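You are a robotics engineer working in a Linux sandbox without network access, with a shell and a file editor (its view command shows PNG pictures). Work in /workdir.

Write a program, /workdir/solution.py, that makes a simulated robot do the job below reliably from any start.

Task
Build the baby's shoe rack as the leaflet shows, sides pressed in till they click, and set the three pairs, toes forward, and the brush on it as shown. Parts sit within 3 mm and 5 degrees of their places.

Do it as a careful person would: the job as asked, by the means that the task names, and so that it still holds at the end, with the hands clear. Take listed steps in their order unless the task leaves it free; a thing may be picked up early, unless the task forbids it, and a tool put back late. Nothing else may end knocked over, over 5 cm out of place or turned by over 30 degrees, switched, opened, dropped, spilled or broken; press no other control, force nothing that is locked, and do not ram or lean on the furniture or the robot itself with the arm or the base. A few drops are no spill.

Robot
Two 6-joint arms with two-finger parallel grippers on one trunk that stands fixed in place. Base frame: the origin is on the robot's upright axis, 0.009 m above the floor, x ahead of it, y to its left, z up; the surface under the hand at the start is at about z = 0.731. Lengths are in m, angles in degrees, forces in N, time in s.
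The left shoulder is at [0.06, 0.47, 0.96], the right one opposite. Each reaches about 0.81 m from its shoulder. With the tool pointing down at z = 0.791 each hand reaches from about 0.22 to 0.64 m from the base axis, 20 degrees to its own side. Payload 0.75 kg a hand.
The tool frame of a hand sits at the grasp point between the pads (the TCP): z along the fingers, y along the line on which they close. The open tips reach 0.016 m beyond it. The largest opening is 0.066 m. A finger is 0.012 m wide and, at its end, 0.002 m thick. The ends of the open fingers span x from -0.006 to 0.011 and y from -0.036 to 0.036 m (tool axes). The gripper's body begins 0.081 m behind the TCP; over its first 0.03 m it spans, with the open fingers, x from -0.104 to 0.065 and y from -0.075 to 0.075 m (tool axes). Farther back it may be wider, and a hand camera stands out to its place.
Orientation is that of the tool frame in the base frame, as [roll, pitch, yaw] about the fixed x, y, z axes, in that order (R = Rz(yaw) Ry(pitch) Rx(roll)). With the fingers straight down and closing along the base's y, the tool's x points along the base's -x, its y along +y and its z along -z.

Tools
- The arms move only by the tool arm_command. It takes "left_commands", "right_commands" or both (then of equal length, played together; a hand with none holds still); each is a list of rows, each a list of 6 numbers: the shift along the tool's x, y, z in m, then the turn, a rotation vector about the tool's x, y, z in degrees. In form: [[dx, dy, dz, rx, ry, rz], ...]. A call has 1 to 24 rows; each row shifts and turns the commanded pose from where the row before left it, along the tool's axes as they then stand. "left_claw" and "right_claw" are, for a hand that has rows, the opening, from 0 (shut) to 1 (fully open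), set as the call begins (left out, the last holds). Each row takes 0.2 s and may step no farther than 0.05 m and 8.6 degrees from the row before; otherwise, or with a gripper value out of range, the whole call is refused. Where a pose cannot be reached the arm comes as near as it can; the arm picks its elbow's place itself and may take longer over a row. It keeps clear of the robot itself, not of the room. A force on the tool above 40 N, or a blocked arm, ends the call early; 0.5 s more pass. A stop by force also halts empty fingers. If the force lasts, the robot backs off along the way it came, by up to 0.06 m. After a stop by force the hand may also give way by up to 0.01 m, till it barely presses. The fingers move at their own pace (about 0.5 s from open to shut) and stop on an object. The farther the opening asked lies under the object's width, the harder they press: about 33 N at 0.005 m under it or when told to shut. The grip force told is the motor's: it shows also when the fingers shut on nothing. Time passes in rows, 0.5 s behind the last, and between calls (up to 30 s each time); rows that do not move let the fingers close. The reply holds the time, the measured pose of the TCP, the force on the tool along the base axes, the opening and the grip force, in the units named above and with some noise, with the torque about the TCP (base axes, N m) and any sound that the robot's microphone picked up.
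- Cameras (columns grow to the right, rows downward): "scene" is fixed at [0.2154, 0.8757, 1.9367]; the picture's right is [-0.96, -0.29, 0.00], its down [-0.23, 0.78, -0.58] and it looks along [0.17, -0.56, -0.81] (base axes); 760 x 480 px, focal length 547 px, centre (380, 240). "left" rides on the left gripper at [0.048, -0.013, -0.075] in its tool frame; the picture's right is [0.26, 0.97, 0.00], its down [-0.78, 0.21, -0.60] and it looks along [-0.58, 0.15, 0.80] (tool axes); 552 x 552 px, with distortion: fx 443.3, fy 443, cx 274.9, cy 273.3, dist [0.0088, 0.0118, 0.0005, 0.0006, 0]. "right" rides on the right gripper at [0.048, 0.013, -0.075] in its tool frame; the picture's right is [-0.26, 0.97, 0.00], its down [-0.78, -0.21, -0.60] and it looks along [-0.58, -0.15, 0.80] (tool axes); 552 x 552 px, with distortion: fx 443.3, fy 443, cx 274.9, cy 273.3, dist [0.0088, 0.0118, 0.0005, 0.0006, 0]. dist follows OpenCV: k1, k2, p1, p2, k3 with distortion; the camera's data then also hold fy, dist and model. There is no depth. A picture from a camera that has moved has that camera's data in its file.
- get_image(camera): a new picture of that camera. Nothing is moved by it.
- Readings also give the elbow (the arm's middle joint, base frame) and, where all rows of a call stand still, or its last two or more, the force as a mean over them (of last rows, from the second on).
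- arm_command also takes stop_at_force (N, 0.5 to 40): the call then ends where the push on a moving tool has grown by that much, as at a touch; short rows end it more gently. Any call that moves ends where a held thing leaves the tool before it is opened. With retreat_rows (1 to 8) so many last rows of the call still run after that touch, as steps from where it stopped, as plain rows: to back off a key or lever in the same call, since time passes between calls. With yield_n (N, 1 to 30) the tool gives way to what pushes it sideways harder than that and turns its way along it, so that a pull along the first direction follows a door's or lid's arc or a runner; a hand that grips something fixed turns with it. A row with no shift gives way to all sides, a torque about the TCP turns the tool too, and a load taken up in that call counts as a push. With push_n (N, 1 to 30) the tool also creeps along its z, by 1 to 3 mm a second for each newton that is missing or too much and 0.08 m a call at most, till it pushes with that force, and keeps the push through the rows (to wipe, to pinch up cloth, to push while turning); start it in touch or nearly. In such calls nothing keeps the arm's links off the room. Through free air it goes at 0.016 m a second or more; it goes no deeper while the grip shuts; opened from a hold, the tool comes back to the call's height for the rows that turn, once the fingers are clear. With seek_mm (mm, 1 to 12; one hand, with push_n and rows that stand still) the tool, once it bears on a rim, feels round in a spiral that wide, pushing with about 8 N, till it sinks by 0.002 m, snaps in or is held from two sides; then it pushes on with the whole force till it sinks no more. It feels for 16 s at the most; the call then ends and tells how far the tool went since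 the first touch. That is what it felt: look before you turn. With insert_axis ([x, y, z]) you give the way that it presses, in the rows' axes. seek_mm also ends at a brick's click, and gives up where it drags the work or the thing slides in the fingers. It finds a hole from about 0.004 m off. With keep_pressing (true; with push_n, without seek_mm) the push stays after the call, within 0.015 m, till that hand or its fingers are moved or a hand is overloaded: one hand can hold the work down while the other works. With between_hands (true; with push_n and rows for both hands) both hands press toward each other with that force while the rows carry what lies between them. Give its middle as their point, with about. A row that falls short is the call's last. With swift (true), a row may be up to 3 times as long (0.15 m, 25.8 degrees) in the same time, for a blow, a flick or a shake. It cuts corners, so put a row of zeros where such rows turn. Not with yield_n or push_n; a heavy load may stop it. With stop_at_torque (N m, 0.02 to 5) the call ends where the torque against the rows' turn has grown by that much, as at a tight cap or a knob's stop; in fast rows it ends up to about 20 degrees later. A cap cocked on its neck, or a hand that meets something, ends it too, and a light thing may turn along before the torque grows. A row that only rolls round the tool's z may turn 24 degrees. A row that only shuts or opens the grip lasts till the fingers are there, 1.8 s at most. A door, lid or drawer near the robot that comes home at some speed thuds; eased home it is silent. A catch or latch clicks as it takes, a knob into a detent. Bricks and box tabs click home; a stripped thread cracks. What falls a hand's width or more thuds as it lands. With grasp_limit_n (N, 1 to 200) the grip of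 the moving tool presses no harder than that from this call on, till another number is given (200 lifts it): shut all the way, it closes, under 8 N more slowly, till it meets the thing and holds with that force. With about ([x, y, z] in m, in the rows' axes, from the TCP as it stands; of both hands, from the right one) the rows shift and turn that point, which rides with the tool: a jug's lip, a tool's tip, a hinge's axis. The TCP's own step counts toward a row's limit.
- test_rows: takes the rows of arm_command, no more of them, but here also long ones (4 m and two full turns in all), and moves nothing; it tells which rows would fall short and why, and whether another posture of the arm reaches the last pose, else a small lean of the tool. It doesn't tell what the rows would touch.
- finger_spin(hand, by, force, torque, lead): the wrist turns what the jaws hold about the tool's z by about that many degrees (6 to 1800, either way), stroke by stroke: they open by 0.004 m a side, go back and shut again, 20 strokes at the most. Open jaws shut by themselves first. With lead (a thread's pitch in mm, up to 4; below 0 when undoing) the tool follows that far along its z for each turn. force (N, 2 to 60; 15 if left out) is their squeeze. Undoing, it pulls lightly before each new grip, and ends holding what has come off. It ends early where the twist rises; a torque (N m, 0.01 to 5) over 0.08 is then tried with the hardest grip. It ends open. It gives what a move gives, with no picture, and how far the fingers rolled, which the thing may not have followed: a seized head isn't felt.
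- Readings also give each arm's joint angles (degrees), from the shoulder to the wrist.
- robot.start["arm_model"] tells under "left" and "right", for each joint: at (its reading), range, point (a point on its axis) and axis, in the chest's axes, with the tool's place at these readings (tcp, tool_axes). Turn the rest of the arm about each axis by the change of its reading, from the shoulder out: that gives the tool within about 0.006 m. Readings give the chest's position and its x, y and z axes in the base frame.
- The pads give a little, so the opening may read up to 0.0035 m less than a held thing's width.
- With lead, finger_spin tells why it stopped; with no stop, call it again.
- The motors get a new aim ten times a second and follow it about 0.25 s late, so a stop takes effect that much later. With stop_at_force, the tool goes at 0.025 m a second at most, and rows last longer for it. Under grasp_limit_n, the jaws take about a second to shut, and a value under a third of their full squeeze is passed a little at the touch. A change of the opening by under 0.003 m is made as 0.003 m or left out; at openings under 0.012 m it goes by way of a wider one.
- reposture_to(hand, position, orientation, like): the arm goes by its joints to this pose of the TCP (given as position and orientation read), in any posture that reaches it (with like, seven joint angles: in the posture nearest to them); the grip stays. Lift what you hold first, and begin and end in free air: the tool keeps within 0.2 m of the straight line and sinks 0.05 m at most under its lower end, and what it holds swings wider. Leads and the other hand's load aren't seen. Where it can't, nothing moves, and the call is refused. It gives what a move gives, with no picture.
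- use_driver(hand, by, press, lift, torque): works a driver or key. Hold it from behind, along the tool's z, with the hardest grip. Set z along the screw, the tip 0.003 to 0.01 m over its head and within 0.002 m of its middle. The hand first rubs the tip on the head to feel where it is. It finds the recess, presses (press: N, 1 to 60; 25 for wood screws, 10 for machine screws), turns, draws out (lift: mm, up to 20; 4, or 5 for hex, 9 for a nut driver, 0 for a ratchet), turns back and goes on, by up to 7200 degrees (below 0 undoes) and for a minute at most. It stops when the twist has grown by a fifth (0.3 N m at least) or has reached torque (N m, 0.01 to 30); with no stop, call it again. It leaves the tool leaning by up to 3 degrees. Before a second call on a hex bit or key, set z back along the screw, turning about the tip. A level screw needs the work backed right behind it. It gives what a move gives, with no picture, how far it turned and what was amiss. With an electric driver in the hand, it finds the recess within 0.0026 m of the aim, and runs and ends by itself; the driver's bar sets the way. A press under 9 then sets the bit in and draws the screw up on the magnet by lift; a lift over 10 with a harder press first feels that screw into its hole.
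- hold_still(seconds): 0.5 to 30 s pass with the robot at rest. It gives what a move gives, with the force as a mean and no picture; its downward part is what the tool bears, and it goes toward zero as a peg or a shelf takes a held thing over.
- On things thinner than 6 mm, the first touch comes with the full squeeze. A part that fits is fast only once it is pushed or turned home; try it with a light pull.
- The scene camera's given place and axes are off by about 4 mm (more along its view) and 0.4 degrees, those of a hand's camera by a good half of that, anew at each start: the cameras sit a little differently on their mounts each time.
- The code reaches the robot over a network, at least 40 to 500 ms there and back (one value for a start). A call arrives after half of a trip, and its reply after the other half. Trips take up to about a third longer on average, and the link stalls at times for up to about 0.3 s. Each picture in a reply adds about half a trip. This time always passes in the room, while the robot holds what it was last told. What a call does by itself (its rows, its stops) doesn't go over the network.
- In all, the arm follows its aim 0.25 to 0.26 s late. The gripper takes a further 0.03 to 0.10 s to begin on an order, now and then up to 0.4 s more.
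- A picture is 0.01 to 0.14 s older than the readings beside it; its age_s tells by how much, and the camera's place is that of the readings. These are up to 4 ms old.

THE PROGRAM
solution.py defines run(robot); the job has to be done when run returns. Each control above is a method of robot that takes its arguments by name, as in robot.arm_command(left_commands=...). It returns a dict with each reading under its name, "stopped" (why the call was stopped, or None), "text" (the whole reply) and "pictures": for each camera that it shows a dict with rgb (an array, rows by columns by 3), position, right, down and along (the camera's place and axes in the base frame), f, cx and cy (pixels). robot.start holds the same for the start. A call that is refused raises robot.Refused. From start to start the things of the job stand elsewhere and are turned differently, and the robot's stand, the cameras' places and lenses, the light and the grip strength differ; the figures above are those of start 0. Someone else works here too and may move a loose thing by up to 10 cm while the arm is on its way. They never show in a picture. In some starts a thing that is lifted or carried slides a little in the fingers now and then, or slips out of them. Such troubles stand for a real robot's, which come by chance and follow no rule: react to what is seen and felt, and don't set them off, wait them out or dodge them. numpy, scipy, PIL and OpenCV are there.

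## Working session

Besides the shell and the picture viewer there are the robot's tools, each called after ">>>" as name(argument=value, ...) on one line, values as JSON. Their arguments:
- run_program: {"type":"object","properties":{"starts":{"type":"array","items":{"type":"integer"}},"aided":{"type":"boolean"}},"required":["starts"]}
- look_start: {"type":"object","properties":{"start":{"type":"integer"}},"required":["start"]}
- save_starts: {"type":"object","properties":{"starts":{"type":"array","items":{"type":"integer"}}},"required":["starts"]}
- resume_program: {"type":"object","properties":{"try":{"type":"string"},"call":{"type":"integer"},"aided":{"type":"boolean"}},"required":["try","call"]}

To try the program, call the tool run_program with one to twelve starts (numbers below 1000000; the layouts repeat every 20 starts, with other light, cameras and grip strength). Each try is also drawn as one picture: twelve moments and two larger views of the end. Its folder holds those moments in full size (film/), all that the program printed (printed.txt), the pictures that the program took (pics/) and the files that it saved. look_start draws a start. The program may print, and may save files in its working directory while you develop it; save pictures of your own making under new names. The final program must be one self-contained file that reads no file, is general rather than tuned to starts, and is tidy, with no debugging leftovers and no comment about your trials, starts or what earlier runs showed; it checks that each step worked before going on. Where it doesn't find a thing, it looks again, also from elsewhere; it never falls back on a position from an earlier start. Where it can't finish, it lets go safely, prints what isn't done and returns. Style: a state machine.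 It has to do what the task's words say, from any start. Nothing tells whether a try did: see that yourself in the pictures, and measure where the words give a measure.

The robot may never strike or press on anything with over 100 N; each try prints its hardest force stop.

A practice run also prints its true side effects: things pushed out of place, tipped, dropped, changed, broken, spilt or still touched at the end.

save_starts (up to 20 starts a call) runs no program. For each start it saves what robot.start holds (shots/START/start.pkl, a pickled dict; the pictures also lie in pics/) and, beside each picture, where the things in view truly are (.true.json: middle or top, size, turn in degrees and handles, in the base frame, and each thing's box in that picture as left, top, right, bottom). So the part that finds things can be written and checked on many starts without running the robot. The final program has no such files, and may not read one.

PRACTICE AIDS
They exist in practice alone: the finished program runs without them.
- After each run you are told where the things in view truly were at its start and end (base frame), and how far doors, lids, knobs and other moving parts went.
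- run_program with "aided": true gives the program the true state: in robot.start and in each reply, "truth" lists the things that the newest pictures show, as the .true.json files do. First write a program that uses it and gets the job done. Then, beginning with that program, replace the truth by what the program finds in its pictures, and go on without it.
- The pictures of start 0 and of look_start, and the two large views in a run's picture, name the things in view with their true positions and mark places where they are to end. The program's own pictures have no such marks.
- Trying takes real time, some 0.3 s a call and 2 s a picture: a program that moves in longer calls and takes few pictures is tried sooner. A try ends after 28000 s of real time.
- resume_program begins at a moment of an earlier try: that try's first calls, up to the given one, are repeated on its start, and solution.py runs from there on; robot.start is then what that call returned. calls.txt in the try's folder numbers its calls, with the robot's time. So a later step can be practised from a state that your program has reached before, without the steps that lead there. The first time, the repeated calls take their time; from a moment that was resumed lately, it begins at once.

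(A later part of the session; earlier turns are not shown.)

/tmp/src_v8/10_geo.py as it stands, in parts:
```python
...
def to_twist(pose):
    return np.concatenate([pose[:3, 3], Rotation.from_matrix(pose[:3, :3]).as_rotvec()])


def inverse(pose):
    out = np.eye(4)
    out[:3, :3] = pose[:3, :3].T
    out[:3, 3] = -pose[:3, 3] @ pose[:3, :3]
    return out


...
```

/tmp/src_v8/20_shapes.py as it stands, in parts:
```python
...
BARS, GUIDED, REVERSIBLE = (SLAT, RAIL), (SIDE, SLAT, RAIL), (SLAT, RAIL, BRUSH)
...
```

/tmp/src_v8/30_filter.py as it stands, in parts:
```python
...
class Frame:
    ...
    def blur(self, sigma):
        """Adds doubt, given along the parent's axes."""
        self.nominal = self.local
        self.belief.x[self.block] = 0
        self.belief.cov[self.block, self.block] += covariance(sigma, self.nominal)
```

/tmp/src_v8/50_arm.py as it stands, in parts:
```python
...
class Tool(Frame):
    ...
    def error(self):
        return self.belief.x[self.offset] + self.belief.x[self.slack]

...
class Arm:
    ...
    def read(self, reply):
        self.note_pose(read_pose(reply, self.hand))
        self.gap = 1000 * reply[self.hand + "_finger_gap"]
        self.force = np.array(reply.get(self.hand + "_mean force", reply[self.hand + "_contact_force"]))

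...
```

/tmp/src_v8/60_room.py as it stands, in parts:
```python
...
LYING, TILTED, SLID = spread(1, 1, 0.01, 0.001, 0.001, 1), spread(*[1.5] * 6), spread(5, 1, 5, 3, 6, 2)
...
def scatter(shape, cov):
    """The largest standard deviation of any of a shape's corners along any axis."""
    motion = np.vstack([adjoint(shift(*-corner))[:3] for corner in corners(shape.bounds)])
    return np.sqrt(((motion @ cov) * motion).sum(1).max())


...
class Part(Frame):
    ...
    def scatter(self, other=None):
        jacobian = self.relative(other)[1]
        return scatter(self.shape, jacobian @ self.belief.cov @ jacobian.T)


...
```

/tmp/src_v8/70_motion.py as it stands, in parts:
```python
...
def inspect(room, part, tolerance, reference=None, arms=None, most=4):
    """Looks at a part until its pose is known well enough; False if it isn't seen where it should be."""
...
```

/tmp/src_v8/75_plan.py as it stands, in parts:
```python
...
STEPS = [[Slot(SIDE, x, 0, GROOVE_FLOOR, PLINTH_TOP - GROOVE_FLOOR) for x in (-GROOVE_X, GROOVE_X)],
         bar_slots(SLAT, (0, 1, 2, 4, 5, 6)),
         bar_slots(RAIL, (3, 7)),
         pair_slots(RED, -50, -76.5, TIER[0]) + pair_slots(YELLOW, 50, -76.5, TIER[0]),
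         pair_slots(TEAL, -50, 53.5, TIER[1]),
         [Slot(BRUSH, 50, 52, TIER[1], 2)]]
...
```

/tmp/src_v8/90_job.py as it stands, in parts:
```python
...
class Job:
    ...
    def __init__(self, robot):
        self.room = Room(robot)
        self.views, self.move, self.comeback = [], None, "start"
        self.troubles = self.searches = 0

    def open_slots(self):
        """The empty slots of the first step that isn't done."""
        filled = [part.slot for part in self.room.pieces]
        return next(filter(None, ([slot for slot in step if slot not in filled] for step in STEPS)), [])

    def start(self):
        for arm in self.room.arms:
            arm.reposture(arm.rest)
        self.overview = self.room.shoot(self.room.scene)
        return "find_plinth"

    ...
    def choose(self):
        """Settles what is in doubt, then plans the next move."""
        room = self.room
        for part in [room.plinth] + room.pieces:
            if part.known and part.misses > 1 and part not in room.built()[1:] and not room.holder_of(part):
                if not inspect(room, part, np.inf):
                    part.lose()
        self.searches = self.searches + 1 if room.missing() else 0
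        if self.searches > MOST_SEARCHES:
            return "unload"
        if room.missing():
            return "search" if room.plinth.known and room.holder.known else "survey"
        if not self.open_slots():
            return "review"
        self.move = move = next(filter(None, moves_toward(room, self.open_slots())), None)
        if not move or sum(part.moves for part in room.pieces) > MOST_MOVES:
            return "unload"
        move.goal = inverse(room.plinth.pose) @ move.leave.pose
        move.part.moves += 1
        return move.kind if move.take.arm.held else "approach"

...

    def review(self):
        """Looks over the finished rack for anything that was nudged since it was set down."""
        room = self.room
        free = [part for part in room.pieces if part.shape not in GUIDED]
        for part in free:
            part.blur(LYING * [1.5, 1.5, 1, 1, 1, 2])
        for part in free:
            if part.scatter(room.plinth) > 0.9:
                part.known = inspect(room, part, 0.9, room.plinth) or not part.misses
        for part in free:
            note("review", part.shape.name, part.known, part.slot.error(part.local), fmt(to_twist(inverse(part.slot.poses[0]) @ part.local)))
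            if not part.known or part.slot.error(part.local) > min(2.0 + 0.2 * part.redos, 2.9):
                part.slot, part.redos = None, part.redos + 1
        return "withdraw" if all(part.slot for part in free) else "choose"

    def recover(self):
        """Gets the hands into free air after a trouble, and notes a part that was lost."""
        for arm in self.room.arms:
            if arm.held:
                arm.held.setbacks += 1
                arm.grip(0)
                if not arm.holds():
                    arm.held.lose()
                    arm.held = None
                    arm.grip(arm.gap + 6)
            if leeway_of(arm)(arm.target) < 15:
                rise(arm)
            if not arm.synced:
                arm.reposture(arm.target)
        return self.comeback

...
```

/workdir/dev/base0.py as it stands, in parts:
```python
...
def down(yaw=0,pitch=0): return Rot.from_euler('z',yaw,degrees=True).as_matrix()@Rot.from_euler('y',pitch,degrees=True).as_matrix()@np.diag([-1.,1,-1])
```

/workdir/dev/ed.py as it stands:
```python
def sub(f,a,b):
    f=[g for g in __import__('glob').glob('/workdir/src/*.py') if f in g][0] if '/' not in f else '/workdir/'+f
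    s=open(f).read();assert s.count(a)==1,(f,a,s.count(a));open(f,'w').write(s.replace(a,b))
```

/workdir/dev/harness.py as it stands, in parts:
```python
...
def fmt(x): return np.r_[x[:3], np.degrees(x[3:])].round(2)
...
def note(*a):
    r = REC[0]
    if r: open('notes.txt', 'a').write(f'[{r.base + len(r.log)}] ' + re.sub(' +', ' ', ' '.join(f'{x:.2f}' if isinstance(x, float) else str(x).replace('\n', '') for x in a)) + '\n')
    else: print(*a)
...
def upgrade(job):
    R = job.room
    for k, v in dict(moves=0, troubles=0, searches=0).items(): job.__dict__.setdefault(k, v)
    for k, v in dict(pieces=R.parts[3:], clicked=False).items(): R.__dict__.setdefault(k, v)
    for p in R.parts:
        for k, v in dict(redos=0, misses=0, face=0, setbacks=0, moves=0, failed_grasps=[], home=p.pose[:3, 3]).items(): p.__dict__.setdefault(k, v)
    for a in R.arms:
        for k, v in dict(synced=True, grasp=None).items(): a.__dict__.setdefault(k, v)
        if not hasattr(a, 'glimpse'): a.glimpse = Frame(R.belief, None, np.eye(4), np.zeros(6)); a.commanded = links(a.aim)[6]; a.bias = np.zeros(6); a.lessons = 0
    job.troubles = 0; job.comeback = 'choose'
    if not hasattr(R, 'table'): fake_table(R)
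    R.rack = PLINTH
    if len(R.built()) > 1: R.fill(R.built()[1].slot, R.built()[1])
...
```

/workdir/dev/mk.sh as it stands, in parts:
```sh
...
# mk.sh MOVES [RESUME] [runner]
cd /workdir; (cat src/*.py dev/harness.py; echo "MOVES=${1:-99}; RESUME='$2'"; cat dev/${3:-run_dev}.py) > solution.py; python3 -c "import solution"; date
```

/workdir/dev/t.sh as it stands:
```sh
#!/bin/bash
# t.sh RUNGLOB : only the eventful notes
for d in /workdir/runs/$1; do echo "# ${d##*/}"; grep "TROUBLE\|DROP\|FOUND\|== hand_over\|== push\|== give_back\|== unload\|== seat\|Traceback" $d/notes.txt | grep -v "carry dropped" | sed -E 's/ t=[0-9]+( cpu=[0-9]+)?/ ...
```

```bash
cd /workdir/dev; python3 ev2.py '032*' '033*' '031*'; for f in $(grep -l "press False" ../runs/03[0-3]*/notes.txt); do echo $f | cut -c9-20; grep "press \|== seat\|PLACED side\|LEFT side" $f | cut -c1-100; done; for r in 032_start143 032_start145 033_start158; do grep "\] review" ../runs/$r/notes.txt | awk '$5>1.9' | cut -c1-90; done
```

```text
0 16 true [ 0.8 -0.2 -0.3] [1.  0.5 0.7] own [ 0.3 -0.1  0.1] [1.1 0.6 0.9] true-own [ 0.5 -0.1 -0.3] [0.5 0.3 0.6]
1 16 true [-0.3  0.2  0.6] [0.8 1.  1.2] own [0.  0.2 0.5] [0.9 1.1 1. ] true-own [-0.4 -0.1  0. ] [0.5 0.4 0.8]
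2 16 true [ 0.1 -0.  -0.6] [0.6 0.7 0.9] own [-0.   0.2 -0.3] [0.6 0.8 0.9] true-own [ 0.1 -0.2 -0.3] [0.5 0.4 0.4]
3 16 true [-0.9  0.3  0.8] [0.8 0.8 0.8] own [-0.4  0.4  0.5] [0.7 0.6 0.9] true-own [-0.5 -0.1  0.3] [0.5 0.4 0.7]
4 16 true [ 0.8 -0.1 -0.8] [0.7 0.7 1.1] own [ 0.3  0.3 -0.4] [0.7 0.7 1. ] true-own [ 0.5 -0.3 -0.5] [0.3 0.6 0.6]
5 16 true [-0.1 -0.4  0.5] [0.7 0.6 0.7] own [0.2 0.  0.4] [0.7 0.8 0.9] true-own [-0.3 -0.4  0.1] [0.4 0.6 0.7]
6 15 true [-0.6 -0.4 -0.1] [0.6 0.6 0.4] own [-0.4  0.2 -0.1] [0.9 0.6 0.5] true-own [-0.2 -0.5 -0. ] [0.6 0.5 0.4]
[2.  2.1 2.1 2.2 2.2 2.2 2.4 3. ] [2.2 2.3 2.3 2.3 2.8 3.7] [1.8 1.9 2.  2.  2.3 2.5]
030_start113
[91] LEFT side [ 0.54 -0.82 0.1 0.24 0.01 -0.25] 0.40
[147] press True 25 [ 1.6 -0.26 20.76] -1.67
[152] PLACED side [-0.14 0.36 0.4 0.14 0.17 -0.01] 0.56
[194] press False 40 [ 7.44 7.58 24.45] -13.62
[197] == seat t=457
[242] press True 30 [ 2.72 2.65 24.27] -3.85
[247] PLACED side [ 0.52 0.1 0.29 -0.04 -0.04 -0.22] 0.45
030_start114
[88] LEFT side [ 0.59 -1.91 -0.08 -0.15 0.01 -0.03] 0.45
[129] press False 40 [ 5.61 -4.53 22.7 ] -10.52
[132] == seat t=308
[155] press True 38.62 [ 4.53 -1.16 33.05] -3.54
[160] PLACED side [ 0.13 0.48 -0.19 -0.01 0.13 -0.05] 0.40
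[195] press False 35 [ 2.8 4.07 22.71] -13.05
[198] == seat t=421
[218] press True 40.85 [ 3.29 4.26 34.62] -4.28
[223] PLACED side [ 0.17 0.36 -0.12 -0.01 0.19 -0.15] 0.46
030_start117
[120] LEFT side [ 0.52 2.54 0.15 0.25 -0.02 0.22] 0.43
[169] press False 45 [ 5.45 -5.3 30.71] -9.15
[172] == seat t=422
[189] press True 25 [ 2.85 -2.19 18.14] -4.37
[194] PLACED side [-0.75 0.17 -0.09 -0.15 -0.1 0.2 ] 0.44
[238] press True 30 [ 4.54 6.04 24.61] -5.33
[243] PLACED side [-0.15 0.21 0.22 -0.13 -0. 0.04] 0.44
032_start146
[140] LEFT side [1.01 0.97 0.13 0.29 0.01 0.24] 0.44
[177] press False 30 [ 1.8 -1.95 22.55] -9.92
[180] == seat t=415
[196] press True 20 [ 2.33 -2.08 16.05] -3.82
[201] PLACED side [ 0.03 0.06 -0.96 0.01 -0.12 -0.11] 0.64
[234] press True 25 [ 2.32 1.22 21.8 ] -1.47
[239] PLACED side [ 0.04 0.41 0.46 -0.02 -0.04 -0.08] 0.49
032_start147
[170] LEFT side [ 0.7 -0.63 -0.02 -0.01 0.02 0.31] 0.51
[208] press True 25 [ 1.93 -3.01 20.11] -1.30
[213] PLACED side [-0.12 0.28 0.26 0.23 0.18 -0.04] 0.49
[249] press False 35 [ 4.05 4.02 21.78] -13.98
[252] == seat t=540
[270] press True 35 [ 4.33 4.47 28.27] -4.29
[275] PLACED side [ 0.26 -0. 0.16 -0.05 0.05 -0.03] 0.62
033_start151
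[89] LEFT side [-0.59 -0.87 0.02 0.05 0.1 -0.64] 0.42
[186] press False 40 [ 3.98 -5.26 24.37] -13.98
[189] == seat t=374
[206] press True 35 [ 1.2 -3.65 28.63] -2.97
[211] PLACED side [ 0.04 -0.02 0.2 -0.1 0.06 0.04] 0.37
[248] press True 35 [ 3.13 4.29 24.5 ] -8.07
[253] PLACED side [-0.18 0.14 1.05 0.23 -0.11 0.15] 0.79
[1341] review brush True 2.03 [ -2.02 0.09 -0.14 0.06 -0.05 -179.53]
[1106] review shoe True 2.13 [ 1.99 0.67 -0.55 -0.07 -0.17 0.34]
[1320] review shoe True 2.27 [ 0.93 2.01 -0.48 -0.03 -0.18 -0.72]
[1320] review shoe True 2.12 [ 2.03 0.35 -0.45 -0.12 0.01 0.31]
```

```bash
cd /workdir/dev; python3 - <<'E'
from ed import sub
sub('90_job','''        self.views, self.move, self.comeback = [], None, "start"
''','''        self.views, self.move, self.comeback, self.reviewed = [], None, "start", []
''')
sub('90_job','''        if not self.open_slots():
            return "review"
''','''        if self.open_slots() in (*STEPS, []) and self.shelved() != self.reviewed:
            return "review"
        if not self.open_slots():
            return "withdraw"
''')
sub('90_job','''    def start(self):''','''    def shelved(self):
        """The parts that have been set on the rack."""
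        return [part for part in self.room.pieces if part.slot and part.shape not in GUIDED]

    def start(self):''')
s=open('/workdir/src/90_job.py').read()
a=s.index('    def review(self)');b=s.index('    def recover')
s=s[:a]+'''    def review(self):
        """After a step, looks over the rack for anything that was nudged since it was set down."""
        room, shelved = self.room, self.shelved()
        for part in shelved:
            part.blur(LYING * [1.5, 1.5, 1, 1, 1, 2])
        for part in shelved:
            if part.scatter(room.plinth) > 0.9:
                part.known = inspect(room, part, 0.9, room.plinth) or not part.misses
        for part in shelved:
            allowed = min((2.5 if part in self.reviewed else 1.9) + 0.2 * part.redos, 2.9)
            if part.known and part.slot.error(part.local) > allowed:
                inspect(room, part, 0.5, room.plinth, most=2)
            note("review", part.shape.name, part.known, part.slot.error(part.local), fmt(to_twist(inverse(part.slot.poses[0]) @ part.local)))
            if not part.known or part.slot.error(part.local) > allowed:
                part.slot, part.redos = None, part.redos + 1
        self.reviewed = self.shelved()
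        return "choose"

'''+s[b:]
open('/workdir/src/90_job.py','w').write(s)
h=open('harness.py').read().replace("dict(moves=0, troubles=0, searches=0)","dict(moves=0, troubles=0, searches=0, reviewed=[])");open('harness.py','w').write(h)
E
grep -n "^GUIDED\|^BARS\|^REVERSIBLE" ../src/*; timeout 550 python3 m1.py 3 2>&1 | tail -5 | cut -c1-400; ./mk.sh 150
```

```text
../src/20_shapes.py:155:BARS, GUIDED, REVERSIBLE = (SLAT, RAIL), (SIDE, SLAT, RAIL), (SLAT, RAIL, BRUSH)
The rack is built and filled.
3 placed 17 moves 22 t 1273 calls 742 cpu 56
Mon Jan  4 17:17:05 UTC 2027
```

>>> run_program(starts=[214,218,221,223,225,227,228,229,231,232,234,238], aided=true)

```text
start 214: the program ran to its end; ended at 2263 s after 1390 calls; force stops 0; side effects: none; picture: runs/042_start214/film.png
truly, at the start (base frame, m): rack plinth middle [0.42, 0.086, 0.74], turned 93.0 degrees; rack slat middle [0.216, 0.377, 0.74], turned -86.0 degrees; rack slat middle [0.267, 0.372, 0.74], turned -90.0 degrees; rack slat middle [0.349, 0.383, 0.74], turned -90.0 degrees; heel rail middle [0.307, 0.369, 0.748], turned -88.0 degrees; rack slat middle [0.558, 0.46, 0.74], turned -85.0 degrees; rack slat middle [0.609, 0.401, 0.74], turned -86.0 degrees; rack slat middle [0.503, 0.428, 0.74], turned -86.0 degrees; heel rail middle [0.439, 0.445, 0.748], turned -96.0 degrees; pram shoe middle [0.701, -0.195, 0.746], turned -103.0 degrees; pram shoe middle [0.483, -0.259, 0.746], turned -92.0 degrees; pram shoe middle [0.349, -0.247, 0.746], turned 99.0 degrees; pram shoe middle [0.279, -0.311, 0.746], turned 94.0 degrees; pram shoe middle [0.619, -0.357, 0.746], turned 47.0 degrees; pram shoe middle [0.391, -0.42, 0.746], turned -14.0 degrees; small shoe brush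 middle [0.578, -0.114, 0.745], turned -62.0 degrees
truly, at the end (base frame, m): rack plinth middle [0.42, 0.088, 0.74], turned 94.0 degrees; rack slat middle [0.4, 0.088, 0.824], turned -86.0 degrees; rack slat middle [0.465, 0.092, 0.769], turned -86.0 degrees; rack slat middle [0.53, 0.095, 0.769], turned -86.0 degrees; heel rail middle [0.433, 0.089, 0.777], turned -86.0 degrees; rack slat middle [0.336, 0.083, 0.824], turned -86.0 degrees; rack slat middle [0.498, 0.094, 0.769], turned -86.0 degrees; rack slat middle [0.368, 0.085, 0.824], turned -86.0 degrees; heel rail middle [0.304, 0.081, 0.832], turned -86.0 degrees; pram shoe middle [0.501, 0.022, 0.791], turned -87.0 degrees; pram shoe middle [0.497, 0.065, 0.791], turned -85.0 degrees; pram shoe middle [0.495, 0.12, 0.791], turned -87.0 degrees; pram shoe middle [0.491, 0.166, 0.791], turned -86.0 degrees; pram shoe middle [0.371, 0.014, 0.846], turned -88.0 degrees; pram shoe middle [0.367, 0.058, 0.846], turned -86.0 degrees; small shoe brush middle [0.364, 0.134, 0.845], turned -87.0 degrees
The rack is built and filled.
placed 17 moves 27 troubles 1

start 218: the program ran to its end; ended at 2193 s after 1346 calls; force stops 0; side effects: none; picture: runs/042_start218/film.png
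truly, at the start (base frame, m): rack plinth middle [0.464, 0.043, 0.756], turned -82.0 degrees; rack slat middle [0.267, 0.291, 0.756], turned -74.0 degrees; rack slat middle [0.309, 0.303, 0.756], turned -77.0 degrees; rack slat middle [0.385, 0.365, 0.756], turned 105.0 degrees; heel rail middle [0.349, 0.312, 0.764], turned -76.0 degrees; rack slat middle [0.431, 0.332, 0.756], turned -77.0 degrees; rack slat middle [0.472, 0.341, 0.756], turned -78.0 degrees; rack slat middle [0.582, 0.365, 0.756], turned -73.0 degrees; heel rail middle [0.518, 0.357, 0.764], turned -74.0 degrees; pram shoe middle [0.712, -0.19, 0.762], turned 98.0 degrees; pram shoe middle [0.767, -0.289, 0.762], turned 26.0 degrees; pram shoe middle [0.446, -0.31, 0.762], turned 110.0 degrees; pram shoe middle [0.66, -0.309, 0.762], turned -41.0 degrees; pram shoe middle [0.575, -0.246, 0.762], turned 104.0 degrees; pram shoe middle [0.513, -0.379, 0.762], turned -49.0 degrees; small shoe brush middle [0.66, 0.064, 0.761], turned -179.0 degrees
truly, at the end (base frame, m): rack plinth middle [0.464, 0.043, 0.756], turned -82.0 degrees; rack slat middle [0.387, 0.032, 0.785], turned 98.0 degrees; rack slat middle [0.516, 0.049, 0.84], turned 98.0 degrees; rack slat middle [0.419, 0.036, 0.785], turned 98.0 degrees; heel rail middle [0.451, 0.041, 0.793], turned -82.0 degrees; rack slat middle [0.484, 0.045, 0.84], turned -82.0 degrees; rack slat middle [0.548, 0.054, 0.84], turned -82.0 degrees; rack slat middle [0.355, 0.027, 0.785], turned 98.0 degrees; heel rail middle [0.579, 0.058, 0.848], turned -82.0 degrees; pram shoe middle [0.378, 0.105, 0.807], turned 99.0 degrees; pram shoe middle [0.384, 0.059, 0.807], turned 98.0 degrees; pram shoe middle [0.393, 0.006, 0.807], turned 98.0 degrees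; pram shoe middle [0.399, -0.039, 0.807], turned 98.0 degrees; pram shoe middle [0.507, 0.122, 0.862], turned 98.0 degrees; pram shoe middle [0.514, 0.077, 0.862], turned 99.0 degrees; small shoe brush middle [0.523, 0.001, 0.861], turned -83.0 degrees
The rack is built and filled.
placed 17 moves 30 troubles 4

start 221: the program ran to its end; ended at 1960 s after 1256 calls; force stops 0; side effects: none; picture: runs/042_start221/film.png
truly, at the start (base frame, m): rack plinth middle [0.428, 0.081, 0.751], turned -74.0 degrees; rack slat middle [0.234, 0.356, 0.751], turned -79.0 degrees; rack slat middle [0.283, 0.356, 0.751], turned -82.0 degrees; rack slat middle [0.375, 0.381, 0.751], turned -81.0 degrees; heel rail middle [0.332, 0.366, 0.759], turned -74.0 degrees; rack slat middle [0.414, 0.376, 0.751], turned -78.0 degrees; rack slat middle [0.456, 0.372, 0.751], turned -82.0 degrees; rack slat middle [0.602, 0.41, 0.751], turned 99.0 degrees; heel rail middle [0.507, 0.379, 0.759], turned -75.0 degrees; pram shoe middle [0.676, -0.115, 0.757], turned 172.0 degrees; pram shoe middle [0.465, -0.376, 0.757], turned 108.0 degrees; pram shoe middle [0.387, -0.215, 0.757], turned 93.0 degrees; pram shoe middle [0.451, -0.284, 0.757], turned 90.0 degrees; pram shoe middle [0.582, -0.221, 0.757], turned -138.0 degrees; pram shoe middle [0.635, -0.368, 0.757], turned -96.0 degrees; small shoe brush middle [0.633, 0.155, 0.756], turned 97.0 degrees
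truly, at the end (base frame, m): rack plinth middle [0.428, 0.081, 0.751], turned -74.0 degrees; rack slat middle [0.447, 0.087, 0.835], turned 106.0 degrees; rack slat middle [0.509, 0.104, 0.835], turned 106.0 degrees; rack slat middle [0.353, 0.06, 0.78], turned 106.0 degrees; heel rail middle [0.54, 0.113, 0.843], turned 106.0 degrees; rack slat middle [0.478, 0.095, 0.835], turned -74.0 degrees; rack slat middle [0.322, 0.051, 0.78], turned 106.0 degrees; rack slat middle [0.384, 0.068, 0.78], turned -74.0 degrees; heel rail middle [0.415, 0.077, 0.788], turned -74.0 degrees; pram shoe middle [0.336, 0.129, 0.802], turned 105.0 degrees; pram shoe middle [0.347, 0.086, 0.802], turned 105.0 degrees; pram shoe middle [0.362, 0.034, 0.802], turned 105.0 degrees; pram shoe middle [0.374, -0.008, 0.802], turned 107.0 degrees; pram shoe middle [0.46, 0.164, 0.857], turned 105.0 degrees; pram shoe middle [0.472, 0.122, 0.857], turned 107.0 degrees; small shoe brush middle [0.491, 0.048, 0.856], turned -74.0 degrees
The rack is built and filled.
placed 17 moves 28 troubles 3

start 223: the program ran to its end; ended at 1701 s after 983 calls; force stops 0; side effects: none; picture: runs/042_start223/film.png
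truly, at the start (base frame, m): rack plinth middle [0.393, 0.005, 0.755], turned -100.0 degrees; rack slat middle [0.341, 0.329, 0.755], turned -101.0 degrees; rack slat middle [0.388, 0.313, 0.755], turned -102.0 degrees; rack slat middle [0.485, 0.334, 0.755], turned -101.0 degrees; heel rail middle [0.416, 0.281, 0.763], turned -101.0 degrees; rack slat middle [0.511, 0.27, 0.755], turned -104.0 degrees; rack slat middle [0.63, 0.271, 0.755], turned -110.0 degrees; rack slat middle [0.682, 0.087, 0.755], turned -96.0 degrees; heel rail middle [0.56, 0.265, 0.763], turned -106.0 degrees; pram shoe middle [0.563, -0.351, 0.761], turned 61.0 degrees; pram shoe middle [0.598, -0.211, 0.761], turned 161.0 degrees; pram shoe middle [0.259, -0.269, 0.761], turned 71.0 degrees; pram shoe middle [0.23, -0.368, 0.761], turned -16.0 degrees; pram shoe middle [0.372, -0.353, 0.761], turned -143.0 degrees; pram shoe middle [0.362, -0.459, 0.761], turned 98.0 degrees; small shoe brush middle [0.67, -0.424, 0.76], turned 31.0 degrees
truly, at the end (base frame, m): rack plinth middle [0.393, 0.005, 0.755], turned -100.0 degrees; rack slat middle [0.285, 0.023, 0.784], turned 80.0 degrees; rack slat middle [0.413, 0.002, 0.839], turned 81.0 degrees; rack slat middle [0.316, 0.018, 0.784], turned 80.0 degrees; heel rail middle [0.379, 0.008, 0.792], turned -100.0 degrees; rack slat middle [0.348, 0.013, 0.784], turned 80.0 degrees; rack slat middle [0.445, -0.004, 0.839], turned 80.0 degrees; rack slat middle [0.476, -0.009, 0.839], turned -100.0 degrees; heel rail middle [0.507, -0.014, 0.847], turned -100.0 degrees; pram shoe middle [0.329, 0.089, 0.806], turned 80.0 degrees; pram shoe middle [0.322, 0.047, 0.806], turned 81.0 degrees; pram shoe middle [0.313, -0.008, 0.806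], turned 81.0 degrees; pram shoe middle [0.305, -0.052, 0.806], turned 82.0 degrees; pram shoe middle [0.457, 0.067, 0.861], turned 80.0 degrees; pram shoe middle [0.451, 0.024, 0.861], turned 81.0 degrees; small shoe brush middle [0.436, -0.051, 0.86], turned 81.0 degrees
The rack is built and filled.
placed 17 moves 22 troubles 0

start 225: the program ran to its end; ended at 1695 s after 1080 calls; force stops 0; side effects: none; picture: runs/042_start225/film.png
truly, at the start (base frame, m): rack plinth middle [0.371, 0.066, 0.751], turned -84.0 degrees; rack slat middle [0.253, 0.363, 0.751], turned -98.0 degrees; rack slat middle [0.302, 0.357, 0.751], turned -92.0 degrees; rack slat middle [0.386, 0.353, 0.751], turned -92.0 degrees; heel rail middle [0.343, 0.367, 0.759], turned -88.0 degrees; rack slat middle [0.428, 0.352, 0.751], turned -92.0 degrees; rack slat middle [0.464, 0.403, 0.751], turned -93.0 degrees; rack slat middle [0.591, 0.095, 0.751], turned 72.0 degrees; heel rail middle [0.525, 0.38, 0.759], turned 81.0 degrees; pram shoe middle [0.593, -0.106, 0.757], turned -27.0 degrees; pram shoe middle [0.589, -0.394, 0.757], turned -112.0 degrees; pram shoe middle [0.287, -0.263, 0.757], turned 61.0 degrees; pram shoe middle [0.273, -0.403, 0.757], turned 78.0 degrees; pram shoe middle [0.529, -0.275, 0.757], turned 34.0 degrees; pram shoe middle [0.432, -0.418, 0.757], turned 37.0 degrees; small shoe brush middle [0.628, -0.256, 0.756], turned -25.0 degrees
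truly, at the end (base frame, m): rack plinth middle [0.371, 0.066, 0.751], turned -84.0 degrees; rack slat middle [0.423, 0.072, 0.835], turned 96.0 degrees; rack slat middle [0.261, 0.054, 0.78], turned 96.0 degrees; rack slat middle [0.325, 0.061, 0.78], turned 96.0 degrees; heel rail middle [0.486, 0.079, 0.843], turned -84.0 degrees; rack slat middle [0.391, 0.068, 0.835], turned 96.0 degrees; rack slat middle [0.293, 0.058, 0.78], turned 96.0 degrees; rack slat middle [0.455, 0.075, 0.835], turned 96.0 degrees; heel rail middle [0.357, 0.065, 0.788], turned -84.0 degrees; pram shoe middle [0.287, 0.129, 0.802], turned 96.0 degrees; pram shoe middle [0.292, 0.084, 0.802], turned 96.0 degrees; pram shoe middle [0.297, 0.031, 0.802], turned 97.0 degrees; pram shoe middle [0.304, -0.013, 0.802], turned 97.0 degrees; pram shoe middle [0.415, 0.143, 0.857], turned 95.0 degrees; pram shoe middle [0.422, 0.098, 0.857], turned 95.0 degrees; small shoe brush middle [0.427, 0.023, 0.856], turned -84.0 degrees
The rack is built and filled.
placed 17 moves 24 troubles 0

start 227: the program ran to its end; ended at 2096 s after 1073 calls; force stops 0; side effects: none; picture: runs/042_start227/film.png
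truly, at the start (base frame, m): rack plinth middle [0.364, 0.015, 0.757], turned -87.0 degrees; rack slat middle [0.225, 0.313, 0.757], turned -91.0 degrees; rack slat middle [0.265, 0.296, 0.757], turned -90.0 degrees; rack slat middle [0.347, 0.305, 0.757], turned -89.0 degrees; heel rail middle [0.304, 0.314, 0.765], turned -88.0 degrees; rack slat middle [0.391, 0.297, 0.757], turned -90.0 degrees; rack slat middle [0.444, 0.32, 0.757], turned -92.0 degrees; rack slat middle [0.669, 0.336, 0.757], turned -149.0 degrees; heel rail middle [0.486, 0.327, 0.765], turned -90.0 degrees; pram shoe middle [0.501, -0.447, 0.763], turned 110.0 degrees; pram shoe middle [0.39, -0.293, 0.763], turned 124.0 degrees; pram shoe middle [0.265, -0.328, 0.763], turned 89.0 degrees; pram shoe middle [0.26, -0.483, 0.763], turned 20.0 degrees; pram shoe middle [0.566, -0.213, 0.763], turned -76.0 degrees; pram shoe middle [0.381, -0.416, 0.763], turned -160.0 degrees; small shoe brush middle [0.581, -0.017, 0.762], turned 114.0 degrees
truly, at the end (base frame, m): rack plinth middle [0.364, 0.015, 0.757], turned -87.0 degrees; rack slat middle [0.417, 0.017, 0.841], turned -87.0 degrees; rack slat middle [0.318, 0.012, 0.786], turned 93.0 degrees; rack slat middle [0.286, 0.011, 0.786], turned 93.0 degrees; heel rail middle [0.35, 0.014, 0.794], turned 93.0 degrees; rack slat middle [0.448, 0.019, 0.841], turned 93.0 degrees; rack slat middle [0.254, 0.009, 0.786], turned 93.0 degrees; rack slat middle [0.384, 0.016, 0.841], turned 93.0 degrees; heel rail middle [0.48, 0.021, 0.849], turned -87.0 degrees; pram shoe middle [0.284, 0.083, 0.808], turned 93.0 degrees; pram shoe middle [0.287, 0.038, 0.808], turned 94.0 degrees; pram shoe middle [0.29, -0.017, 0.808], turned 92.0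 degrees; pram shoe middle [0.292, -0.061, 0.808], turned 93.0 degrees; pram shoe middle [0.413, 0.09, 0.863], turned 94.0 degrees; pram shoe middle [0.416, 0.046, 0.863], turned 95.0 degrees; small shoe brush middle [0.418, -0.032, 0.862], turned 93.0 degrees
The rack is built and filled.
placed 17 moves 25 troubles 1

start 228: the program ran to its end; ended at 2321 s after 1371 calls; force stops 0; side effects: none; picture: runs/042_start228/film.png
truly, at the start (base frame, m): rack plinth middle [0.401, -0.001, 0.754], turned -88.0 degrees; rack slat middle [0.276, 0.327, 0.754], turned -84.0 degrees; rack slat middle [0.329, 0.285, 0.754], turned -91.0 degrees; rack slat middle [0.667, 0.206, 0.754], turned -91.0 degrees; heel rail middle [0.371, 0.284, 0.762], turned -91.0 degrees; rack slat middle [0.422, 0.317, 0.754], turned -95.0 degrees; rack slat middle [0.478, 0.272, 0.754], turned -95.0 degrees; rack slat middle [0.613, 0.221, 0.754], turned -88.0 degrees; heel rail middle [0.539, 0.281, 0.762], turned -91.0 degrees; pram shoe middle [0.627, 0.018, 0.759], turned 85.0 degrees; pram shoe middle [0.49, -0.36, 0.759], turned 84.0 degrees; pram shoe middle [0.464, -0.517, 0.759], turned -24.0 degrees; pram shoe middle [0.345, -0.515, 0.759], turned 105.0 degrees; pram shoe middle [0.744, -0.306, 0.759], turned -33.0 degrees; pram shoe middle [0.608, -0.196, 0.759], turned -35.0 degrees; small shoe brush middle [0.359, -0.283, 0.759], turned 84.0 degrees
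truly, at the end (base frame, m): rack plinth middle [0.401, -0.001, 0.754], turned -88.0 degrees; rack slat middle [0.421, 0.0, 0.838], turned 92.0 degrees; rack slat middle [0.323, -0.003, 0.783], turned 92.0 degrees; rack slat middle [0.485, 0.002, 0.838], turned -88.0 degrees; heel rail middle [0.387, -0.002, 0.791], turned -88.0 degrees; rack slat middle [0.355, -0.002, 0.783], turned -88.0 degrees; rack slat middle [0.291, -0.004, 0.783], turned 92.0 degrees; rack slat middle [0.453, 0.001, 0.838], turned -88.0 degrees; heel rail middle [0.517, 0.003, 0.846], turned -88.0 degrees; pram shoe middle [0.322, 0.069, 0.805], turned 91.0 degrees; pram shoe middle [0.323, 0.024, 0.805], turned 93.0 degrees; pram shoe middle [0.325, -0.03, 0.805], turned 92.0 degrees; pram shoe middle [0.327, -0.075, 0.805], turned 93.0 degrees; pram shoe middle [0.454, 0.073, 0.86], turned 90.0 degrees; pram shoe middle [0.454, 0.028, 0.86], turned 93.0 degrees; small shoe brush middle [0.454, -0.047, 0.859], turned 92.0 degrees
The rack is built and filled.
placed 17 moves 29 troubles 3

start 229: the program ran to its end; ended at 2095 s after 1173 calls; force stops 0; side effects: none; picture: runs/042_start229/film.png
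truly, at the start (base frame, m): rack plinth middle [0.444, 0.054, 0.756], turned -105.0 degrees; rack slat middle [0.356, 0.367, 0.756], turned -103.0 degrees; rack slat middle [0.412, 0.36, 0.756], turned -96.0 degrees; rack slat middle [0.497, 0.361, 0.756], turned -96.0 degrees; heel rail middle [0.45, 0.354, 0.764], turned -98.0 degrees; rack slat middle [0.563, 0.344, 0.756], turned -103.0 degrees; rack slat middle [0.734, 0.32, 0.756], turned 71.0 degrees; rack slat middle [0.661, 0.345, 0.756], turned -99.0 degrees; heel rail middle [0.623, 0.366, 0.764], turned -99.0 degrees; pram shoe middle [0.585, -0.26, 0.762], turned -81.0 degrees; pram shoe middle [0.608, -0.436, 0.762], turned 8.0 degrees; pram shoe middle [0.48, -0.416, 0.762], turned 54.0 degrees; pram shoe middle [0.318, -0.333, 0.762], turned 159.0 degrees; pram shoe middle [0.41, -0.221, 0.762], turned 73.0 degrees; pram shoe middle [0.429, -0.303, 0.762], turned 78.0 degrees; small shoe brush middle [0.672, -0.055, 0.761], turned -22.0 degrees
truly, at the end (base frame, m): rack plinth middle [0.444, 0.054, 0.756], turned -105.0 degrees; rack slat middle [0.338, 0.083, 0.785], turned 75.0 degrees; rack slat middle [0.399, 0.067, 0.785], turned 75.0 degrees; rack slat middle [0.369, 0.075, 0.785], turned 75.0 degrees; heel rail middle [0.556, 0.024, 0.848], turned 75.0 degrees; rack slat middle [0.463, 0.05, 0.84], turned -105.0 degrees; rack slat middle [0.525, 0.033, 0.84], turned -105.0 degrees; rack slat middle [0.494, 0.041, 0.84], turned -105.0 degrees; heel rail middle [0.43, 0.059, 0.793], turned -105.0 degrees; pram shoe middle [0.389, 0.143, 0.807], turned 75.0 degrees; pram shoe middle [0.376, 0.103, 0.807], turned 76.0 degrees; pram shoe middle [0.363, 0.048, 0.807], turned 74.0 degrees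; pram shoe middle [0.352, 0.006, 0.807], turned 75.0 degrees; pram shoe middle [0.514, 0.11, 0.862], turned 75.0 degrees; pram shoe middle [0.504, 0.068, 0.862], turned 75.0 degrees; small shoe brush middle [0.481, -0.006, 0.861], turned -106.0 degrees
The rack is built and filled.
placed 17 moves 27 troubles 1

start 231: the program ran to its end; ended at 1962 s after 984 calls; force stops 0; side effects: wr shoe teal l is still touched; picture: runs/042_start231/film.png
truly, at the start (base frame, m): rack plinth middle [0.362, 0.017, 0.754], turned -91.0 degrees; rack slat middle [0.335, 0.297, 0.754], turned -88.0 degrees; heel rail middle [0.299, 0.317, 0.762], turned -87.0 degrees; rack slat middle [0.375, 0.314, 0.754], turned -84.0 degrees; rack slat middle [0.432, 0.335, 0.754], turned -82.0 degrees; rack slat middle [0.573, 0.231, 0.754], turned -80.0 degrees; heel rail middle [0.498, 0.361, 0.762], turned -90.0 degrees; pram shoe middle [0.671, -0.257, 0.76], turned 96.0 degrees; pram shoe middle [0.507, -0.437, 0.76], turned -101.0 degrees; pram shoe middle [0.573, -0.213, 0.76], turned 176.0 degrees; pram shoe middle [0.29, -0.402, 0.76], turned 97.0 degrees; pram shoe middle [0.331, -0.268, 0.76], turned 88.0 degrees; pram shoe middle [0.416, -0.341, 0.76], turned 85.0 degrees; small shoe brush middle [0.613, -0.06, 0.759], turned -169.0 degrees; stepped side middle [0.375, -0.156, 0.799], turned -88.0 degrees; stepped side middle [0.377, -0.204, 0.799], turned -88.0 degrees
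truly, at the end (base frame, m): rack plinth middle [0.362, 0.017, 0.754], turned -91.0 degrees; rack slat middle [0.251, 0.018, 0.783], turned -91.0 degrees; rack slat middle [0.284, 0.018, 0.783], turned 90.0 degrees; rack slat middle [0.316, 0.017, 0.783], turned 89.0 degrees; heel rail middle [0.348, 0.017, 0.791], turned 89.0 degrees; rack slat middle [0.382, 0.017, 0.838], turned -91.0 degrees; rack slat middle [0.414, 0.016, 0.838], turned -91.0 degrees; rack slat middle [0.446, 0.016, 0.838], turned -91.0 degrees; heel rail middle [0.478, 0.016, 0.846], turned -90.0 degrees; pram shoe middle [0.286, 0.09, 0.805], turned 89.0 degrees; pram shoe middle [0.286, 0.046, 0.805], turned 90.0 degrees; pram shoe middle [0.284, -0.009, 0.805], turned 89.0 degrees; pram shoe middle [0.285, -0.054, 0.805], turned 90.0 degrees; pram shoe middle [0.416, 0.087, 0.86], turned 89.0 degrees; pram shoe middle [0.41, 0.045, 0.883], turned 92.0 degrees; stepped side middle [0.363, 0.122, 0.799], turned -91.0 degrees
placed 15 moves 22 troubles 22

start 232: the program ran to its end; ended at 2169 s after 1106 calls; force stops 0; side effects: none; picture: runs/042_start232/film.png
truly, at the start (base frame, m): rack plinth middle [0.367, 0.017, 0.746], turned -90.0 degrees; rack slat middle [0.212, 0.291, 0.746], turned -87.0 degrees; rack slat middle [0.27, 0.308, 0.746], turned -95.0 degrees; rack slat middle [0.368, 0.315, 0.746], turned -91.0 degrees; heel rail middle [0.326, 0.333, 0.754], turned -87.0 degrees; rack slat middle [0.412, 0.332, 0.746], turned -88.0 degrees; rack slat middle [0.474, 0.333, 0.746], turned -81.0 degrees; rack slat middle [0.576, 0.113, 0.746], turned 96.0 degrees; heel rail middle [0.623, 0.403, 0.754], turned 56.0 degrees; pram shoe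 middle [0.527, -0.311, 0.751], turned 106.0 degrees; pram shoe middle [0.673, -0.286, 0.751], turned 61.0 degrees; pram shoe middle [0.303, -0.275, 0.751], turned 106.0 degrees; pram shoe middle [0.273, -0.4, 0.751], turned 135.0 degrees; pram shoe middle [0.451, -0.492, 0.751], turned -9.0 degrees; pram shoe middle [0.416, -0.296, 0.751], turned 14.0 degrees; small shoe brush middle [0.61, -0.178, 0.751], turned -147.0 degrees
truly, at the end (base frame, m): rack plinth middle [0.367, 0.017, 0.746], turned -90.0 degrees; rack slat middle [0.321, 0.017, 0.775], turned 90.0 degrees; rack slat middle [0.387, 0.017, 0.83], turned -90.0 degrees; rack slat middle [0.452, 0.016, 0.83], turned -90.0 degrees; heel rail middle [0.354, 0.017, 0.783], turned 90.0 degrees; rack slat middle [0.419, 0.017, 0.83], turned -90.0 degrees; rack slat middle [0.257, 0.018, 0.775], turned 90.0 degrees; rack slat middle [0.289, 0.018, 0.775], turned 90.0 degrees; heel rail middle [0.484, 0.016, 0.838], turned -90.0 degrees; pram shoe middle [0.291, 0.089, 0.796], turned 89.0 degrees; pram shoe middle [0.292, 0.044, 0.796], turned 91.0 degrees; pram shoe middle [0.292, -0.01, 0.796], turned 89.0 degrees; pram shoe middle [0.291, -0.055, 0.796], turned 90.0 degrees; pram shoe middle [0.422, 0.088, 0.851], turned 88.0 degrees; pram shoe middle [0.421, 0.044, 0.851], turned 90.0 degrees; small shoe brush middle [0.419, -0.033, 0.851], turned -89.0 degrees
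The rack is built and filled.
placed 17 moves 24 troubles 2

start 234: the program ran to its end; ended at 2338 s after 1143 calls; force stops 0; side effects: none; picture: runs/042_start234/film.png
truly, at the start (base frame, m): rack plinth middle [0.42, 0.086, 0.74], turned 93.0 degrees; rack slat middle [0.216, 0.377, 0.74], turned -86.0 degrees; rack slat middle [0.267, 0.372, 0.74], turned -90.0 degrees; rack slat middle [0.349, 0.383, 0.74], turned -90.0 degrees; heel rail middle [0.307, 0.369, 0.748], turned -88.0 degrees; rack slat middle [0.558, 0.46, 0.74], turned -85.0 degrees; rack slat middle [0.609, 0.401, 0.74], turned -86.0 degrees; rack slat middle [0.503, 0.428, 0.74], turned -86.0 degrees; heel rail middle [0.439, 0.445, 0.748], turned -96.0 degrees; pram shoe middle [0.701, -0.195, 0.746], turned -103.0 degrees; pram shoe middle [0.483, -0.259, 0.746], turned -92.0 degrees; pram shoe middle [0.349, -0.247, 0.746], turned 99.0 degrees; pram shoe middle [0.279, -0.311, 0.746], turned 94.0 degrees; pram shoe middle [0.619, -0.357, 0.746], turned 47.0 degrees; pram shoe middle [0.391, -0.42, 0.746], turned -14.0 degrees; small shoe brush middle [0.578, -0.114, 0.745], turned -62.0 degrees
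truly, at the end (base frame, m): rack plinth middle [0.42, 0.087, 0.74], turned 93.0 degrees; rack slat middle [0.368, 0.084, 0.824], turned -87.0 degrees; rack slat middle [0.4, 0.086, 0.824], turned -87.0 degrees; rack slat middle [0.498, 0.091, 0.769], turned -87.0 degrees; heel rail middle [0.305, 0.08, 0.832], turned -87.0 degrees; rack slat middle [0.337, 0.082, 0.824], turned -87.0 degrees; rack slat middle [0.53, 0.093, 0.769], turned -87.0 degrees; rack slat middle [0.467, 0.089, 0.769], turned -87.0 degrees; heel rail middle [0.434, 0.087, 0.777], turned -87.0 degrees; pram shoe middle [0.502, 0.018, 0.791], turned -88.0 degrees; pram shoe middle [0.498, 0.062, 0.791], turned -86.0 degrees; pram shoe middle [0.496, 0.119, 0.791], turned -88.0 degrees; pram shoe middle [0.491, 0.164, 0.791], turned -86.0 degrees; pram shoe middle [0.372, 0.013, 0.846], turned -87.0 degrees; pram shoe middle [0.368, 0.056, 0.846], turned -86.0 degrees; small shoe brush middle [0.366, 0.133, 0.845], turned -87.0 degrees
The rack is built and filled.
placed 17 moves 26 troubles 1

start 238: the program ran to its end; ended at 2086 s after 1055 calls; force stops 0; side effects: none; picture: runs/042_start238/film.png
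truly, at the start (base frame, m): rack plinth middle [0.464, 0.043, 0.756], turned -82.0 degrees; rack slat middle [0.267, 0.291, 0.756], turned -74.0 degrees; rack slat middle [0.309, 0.303, 0.756], turned -77.0 degrees; rack slat middle [0.385, 0.365, 0.756], turned 105.0 degrees; heel rail middle [0.349, 0.312, 0.764], turned -76.0 degrees; rack slat middle [0.431, 0.332, 0.756], turned -77.0 degrees; rack slat middle [0.472, 0.341, 0.756], turned -78.0 degrees; rack slat middle [0.582, 0.365, 0.756], turned -73.0 degrees; heel rail middle [0.518, 0.357, 0.764], turned -74.0 degrees; pram shoe middle [0.767, -0.289, 0.762], turned 26.0 degrees; pram shoe middle [0.446, -0.31, 0.762], turned 110.0 degrees; pram shoe middle [0.66, -0.309, 0.762], turned -41.0 degrees; pram shoe middle [0.575, -0.246, 0.762], turned 104.0 degrees; pram shoe middle [0.513, -0.379, 0.762], turned -49.0 degrees; small shoe brush middle [0.66, 0.064, 0.761], turned -179.0 degrees; stepped side middle [0.52, -0.122, 0.801], turned -76.0 degrees
truly, at the end (base frame, m): rack plinth middle [0.464, 0.042, 0.756], turned -82.0 degrees; rack slat middle [0.387, 0.031, 0.785], turned 98.0 degrees; rack slat middle [0.516, 0.049, 0.84], turned 98.0 degrees; rack slat middle [0.355, 0.028, 0.785], turned -82.0 degrees; heel rail middle [0.579, 0.058, 0.848], turned -82.0 degrees; rack slat middle [0.419, 0.036, 0.785], turned -82.0 degrees; rack slat middle [0.484, 0.045, 0.84], turned -82.0 degrees; rack slat middle [0.548, 0.054, 0.84], turned -82.0 degrees; heel rail middle [0.45, 0.04, 0.793], turned -82.0 degrees; pram shoe middle [0.38, 0.103, 0.807], turned 99.0 degrees; pram shoe middle [0.385, 0.06, 0.807], turned 99.0 degrees; pram shoe middle [0.392, 0.005, 0.807], turned 98.0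 degrees; pram shoe middle [0.398, -0.038, 0.807], turned 99.0 degrees; pram shoe middle [0.508, 0.122, 0.862], turned 96.0 degrees; pram shoe middle [0.514, 0.077, 0.862], turned 97.0 degrees; small shoe brush middle [0.523, 0.0, 0.861], turned -83.0 degrees
The rack is built and filled.
placed 17 moves 23 troubles 0
```

```bash
cd /workdir/dev; python3 ev.py '042*' | cut -c1-150; ./t.sh '042*' 62 | cut -c1-700; grep TROUBLE ../runs/042_start231/notes.txt | head -4 | cut -c1-330
```

```text
042_start214 placed 17 moves 27 troubles 1 bars 1.0 free 0.6 1.2 1.6 1.0 1.0 1.7 1.2 catch 11 seat 0 search 0 thud 0
042_start218 placed 17 moves 30 troubles 4 bars 0.8 free 1.8 1.1 1.9 0.8 1.1 0.8 1.1 catch 11 seat 0 search 3 thud 1
042_start221 placed 17 moves 28 troubles 3 bars 0.7 free 1.3 1.1 0.9 1.2 1.0 0.7 1.2 catch 14 seat 0 search 2 thud 0
042_start223 placed 17 moves 22 troubles 0 bars 0.8 free 0.8 1.6 1.8 1.4 1.0 0.6 1.9 catch 3 seat 0 search 0 thud 0
042_start225 placed 17 moves 24 troubles 0 bars 0.7 free 0.6 1.8 1.4 1.6 1.5 2.0 1.5 catch 6 seat 0 search 0 thud 0
042_start227 placed 17 moves 25 troubles 1 bars 1.2 free 0.5 1.2 1.0 0.7 1.0 0.6 0.8 catch 1 seat 0 search 1 thud 0
042_start228 placed 17 moves 29 troubles 3 bars 0.9 free 0.5 1.1 1.3 0.5 1.9 1.1 2.2 catch 6 seat 1 search 3 thud 0
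042_start229 placed 17 moves 27 troubles 1 bars 0.9 free 1.2 2.0 0.6 1.2 0.6 1.2 1.2 catch 2 seat 0 search 1 thud 0
042_start231 placed 15 moves 22 troubles 22 bars 1.0 free 0.5 0.5 1.7 0.6 1.4 23.3 catch 2 seat 0 search 1 thud 0
042_start232 placed 17 moves 24 troubles 2 bars 1.0 free 1.6 2.4 2.1 1.8 1.7 1.5 0.6 catch 3 seat 0 search 1 thud 0
042_start234 placed 17 moves 26 troubles 1 bars 1.0 free 1.8 1.1 1.0 2.0 1.7 0.6 1.0 catch 5 seat 0 search 1 thud 0
042_start238 placed 17 moves 23 troubles 0 bars 1.0 free 1.5 0.8 1.2 1.7 1.4 0.8 0.7 catch 7 seat 0 search 0 thud 0
# 042_start214
[1026] !insert left arm can't reach;
# 042_start218
[97] FOUND shoe [569 -244 0 0 0 -77] face 0;[223] !pick right arm was stopped: held thing left tool; comma;[238] FOUND side [524 -169 5 -0 -0 -75] face 0;[723] !pick fingers don't get round shoe;[775] !set_down shoe doesn't go into its place;[989] !carry right arm was stopped: held thing left tool; comm;[1005] FOUND shoe [584 -193 0 0 0 -81] face 0;
# 042_start221
[86] !set_down left arm was stopped: held thing left tool; com;[103] FOUND brush [352 588 0 0 0 21] face 0;[670] !set_down shoe doesn't go into its place;[702] !set_down shoe doesn't go into its place;[707] give_back;[739] FOUND shoe [559 -433 0 0 0 45] face 0;
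# 042_start223

# 042_start225

# 042_start227
[330] !pick left arm was stopped: held thing left tool; comman;[350] FOUND slat [393 284 0 0 0 90] face 0;
# 042_start228
[160] seat;[363] !carry left arm was stopped: held thing left tool; comma;[383] FOUND slat [412 316 0 0 0 85 ] face 0;[438] !pick left arm was stopped: held thing left tool; comman;[451] FOUND slat [265 326 0 0 0 95] face 0;[881] !carry right arm was stopped: held thing left tool; comm;[896] FOUND shoe [503 -440 0 -0 -0 -165 ] face 0;
# 042_start229
[391] push slat 8 left lean39 roll-3 at[-106 11 10] cost 8;[641] !pick left arm was stopped: held thing left tool; comman;[656] FOUND shoe [346 28 45 0 0 103] face 0;
# 042_start231
[410] push slat 5 left lean-28 roll-13 at[-104 -6 14] cost 9;[440] FOUND slat [220 423 0 1 -1 -86] face 0;[962] !insert right arm can't reach;[963] !recover left arm was stopped: out of reach;[964] !recover left arm was stopped: out of reach;[965] !recover left arm was stopped: out of reach;[966] !recover left arm was stopped: out of reach;[967] !recover left arm was stopped: out of reach;[968] !recover left arm was stopped: out of reach;[969] !recover left arm was stopped: out of reach;[970] !recover left arm was stopped: out of reach;[971] !recover left arm was stopped: out of reach;[972] !recover left arm was stopped: out of reach;[973] !recover left arm was stopped: out of reach;[974] !r
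# 042_start232
[257] !pick left arm was stopped: held thing left tool; comman;[275] FOUND slat [358 318 9 -71 -70 67] face 3;[275] hand_over slat 6 left lean180 roll74 at[65 2 9] cost 6;[719] !pick fingers don't get round shoe;
# 042_start234
[397] !approach slat isn't where it was;[418] FOUND slat [245 321 0 0 0 89] face 0;
# 042_start238

[962] TROUBLE insert the right arm can't reach
[963] TROUBLE recover the left arm was stopped: out of reach
[964] TROUBLE recover the left arm was stopped: out of reach
[965] TROUBLE recover the left arm was stopped: out of reach
```

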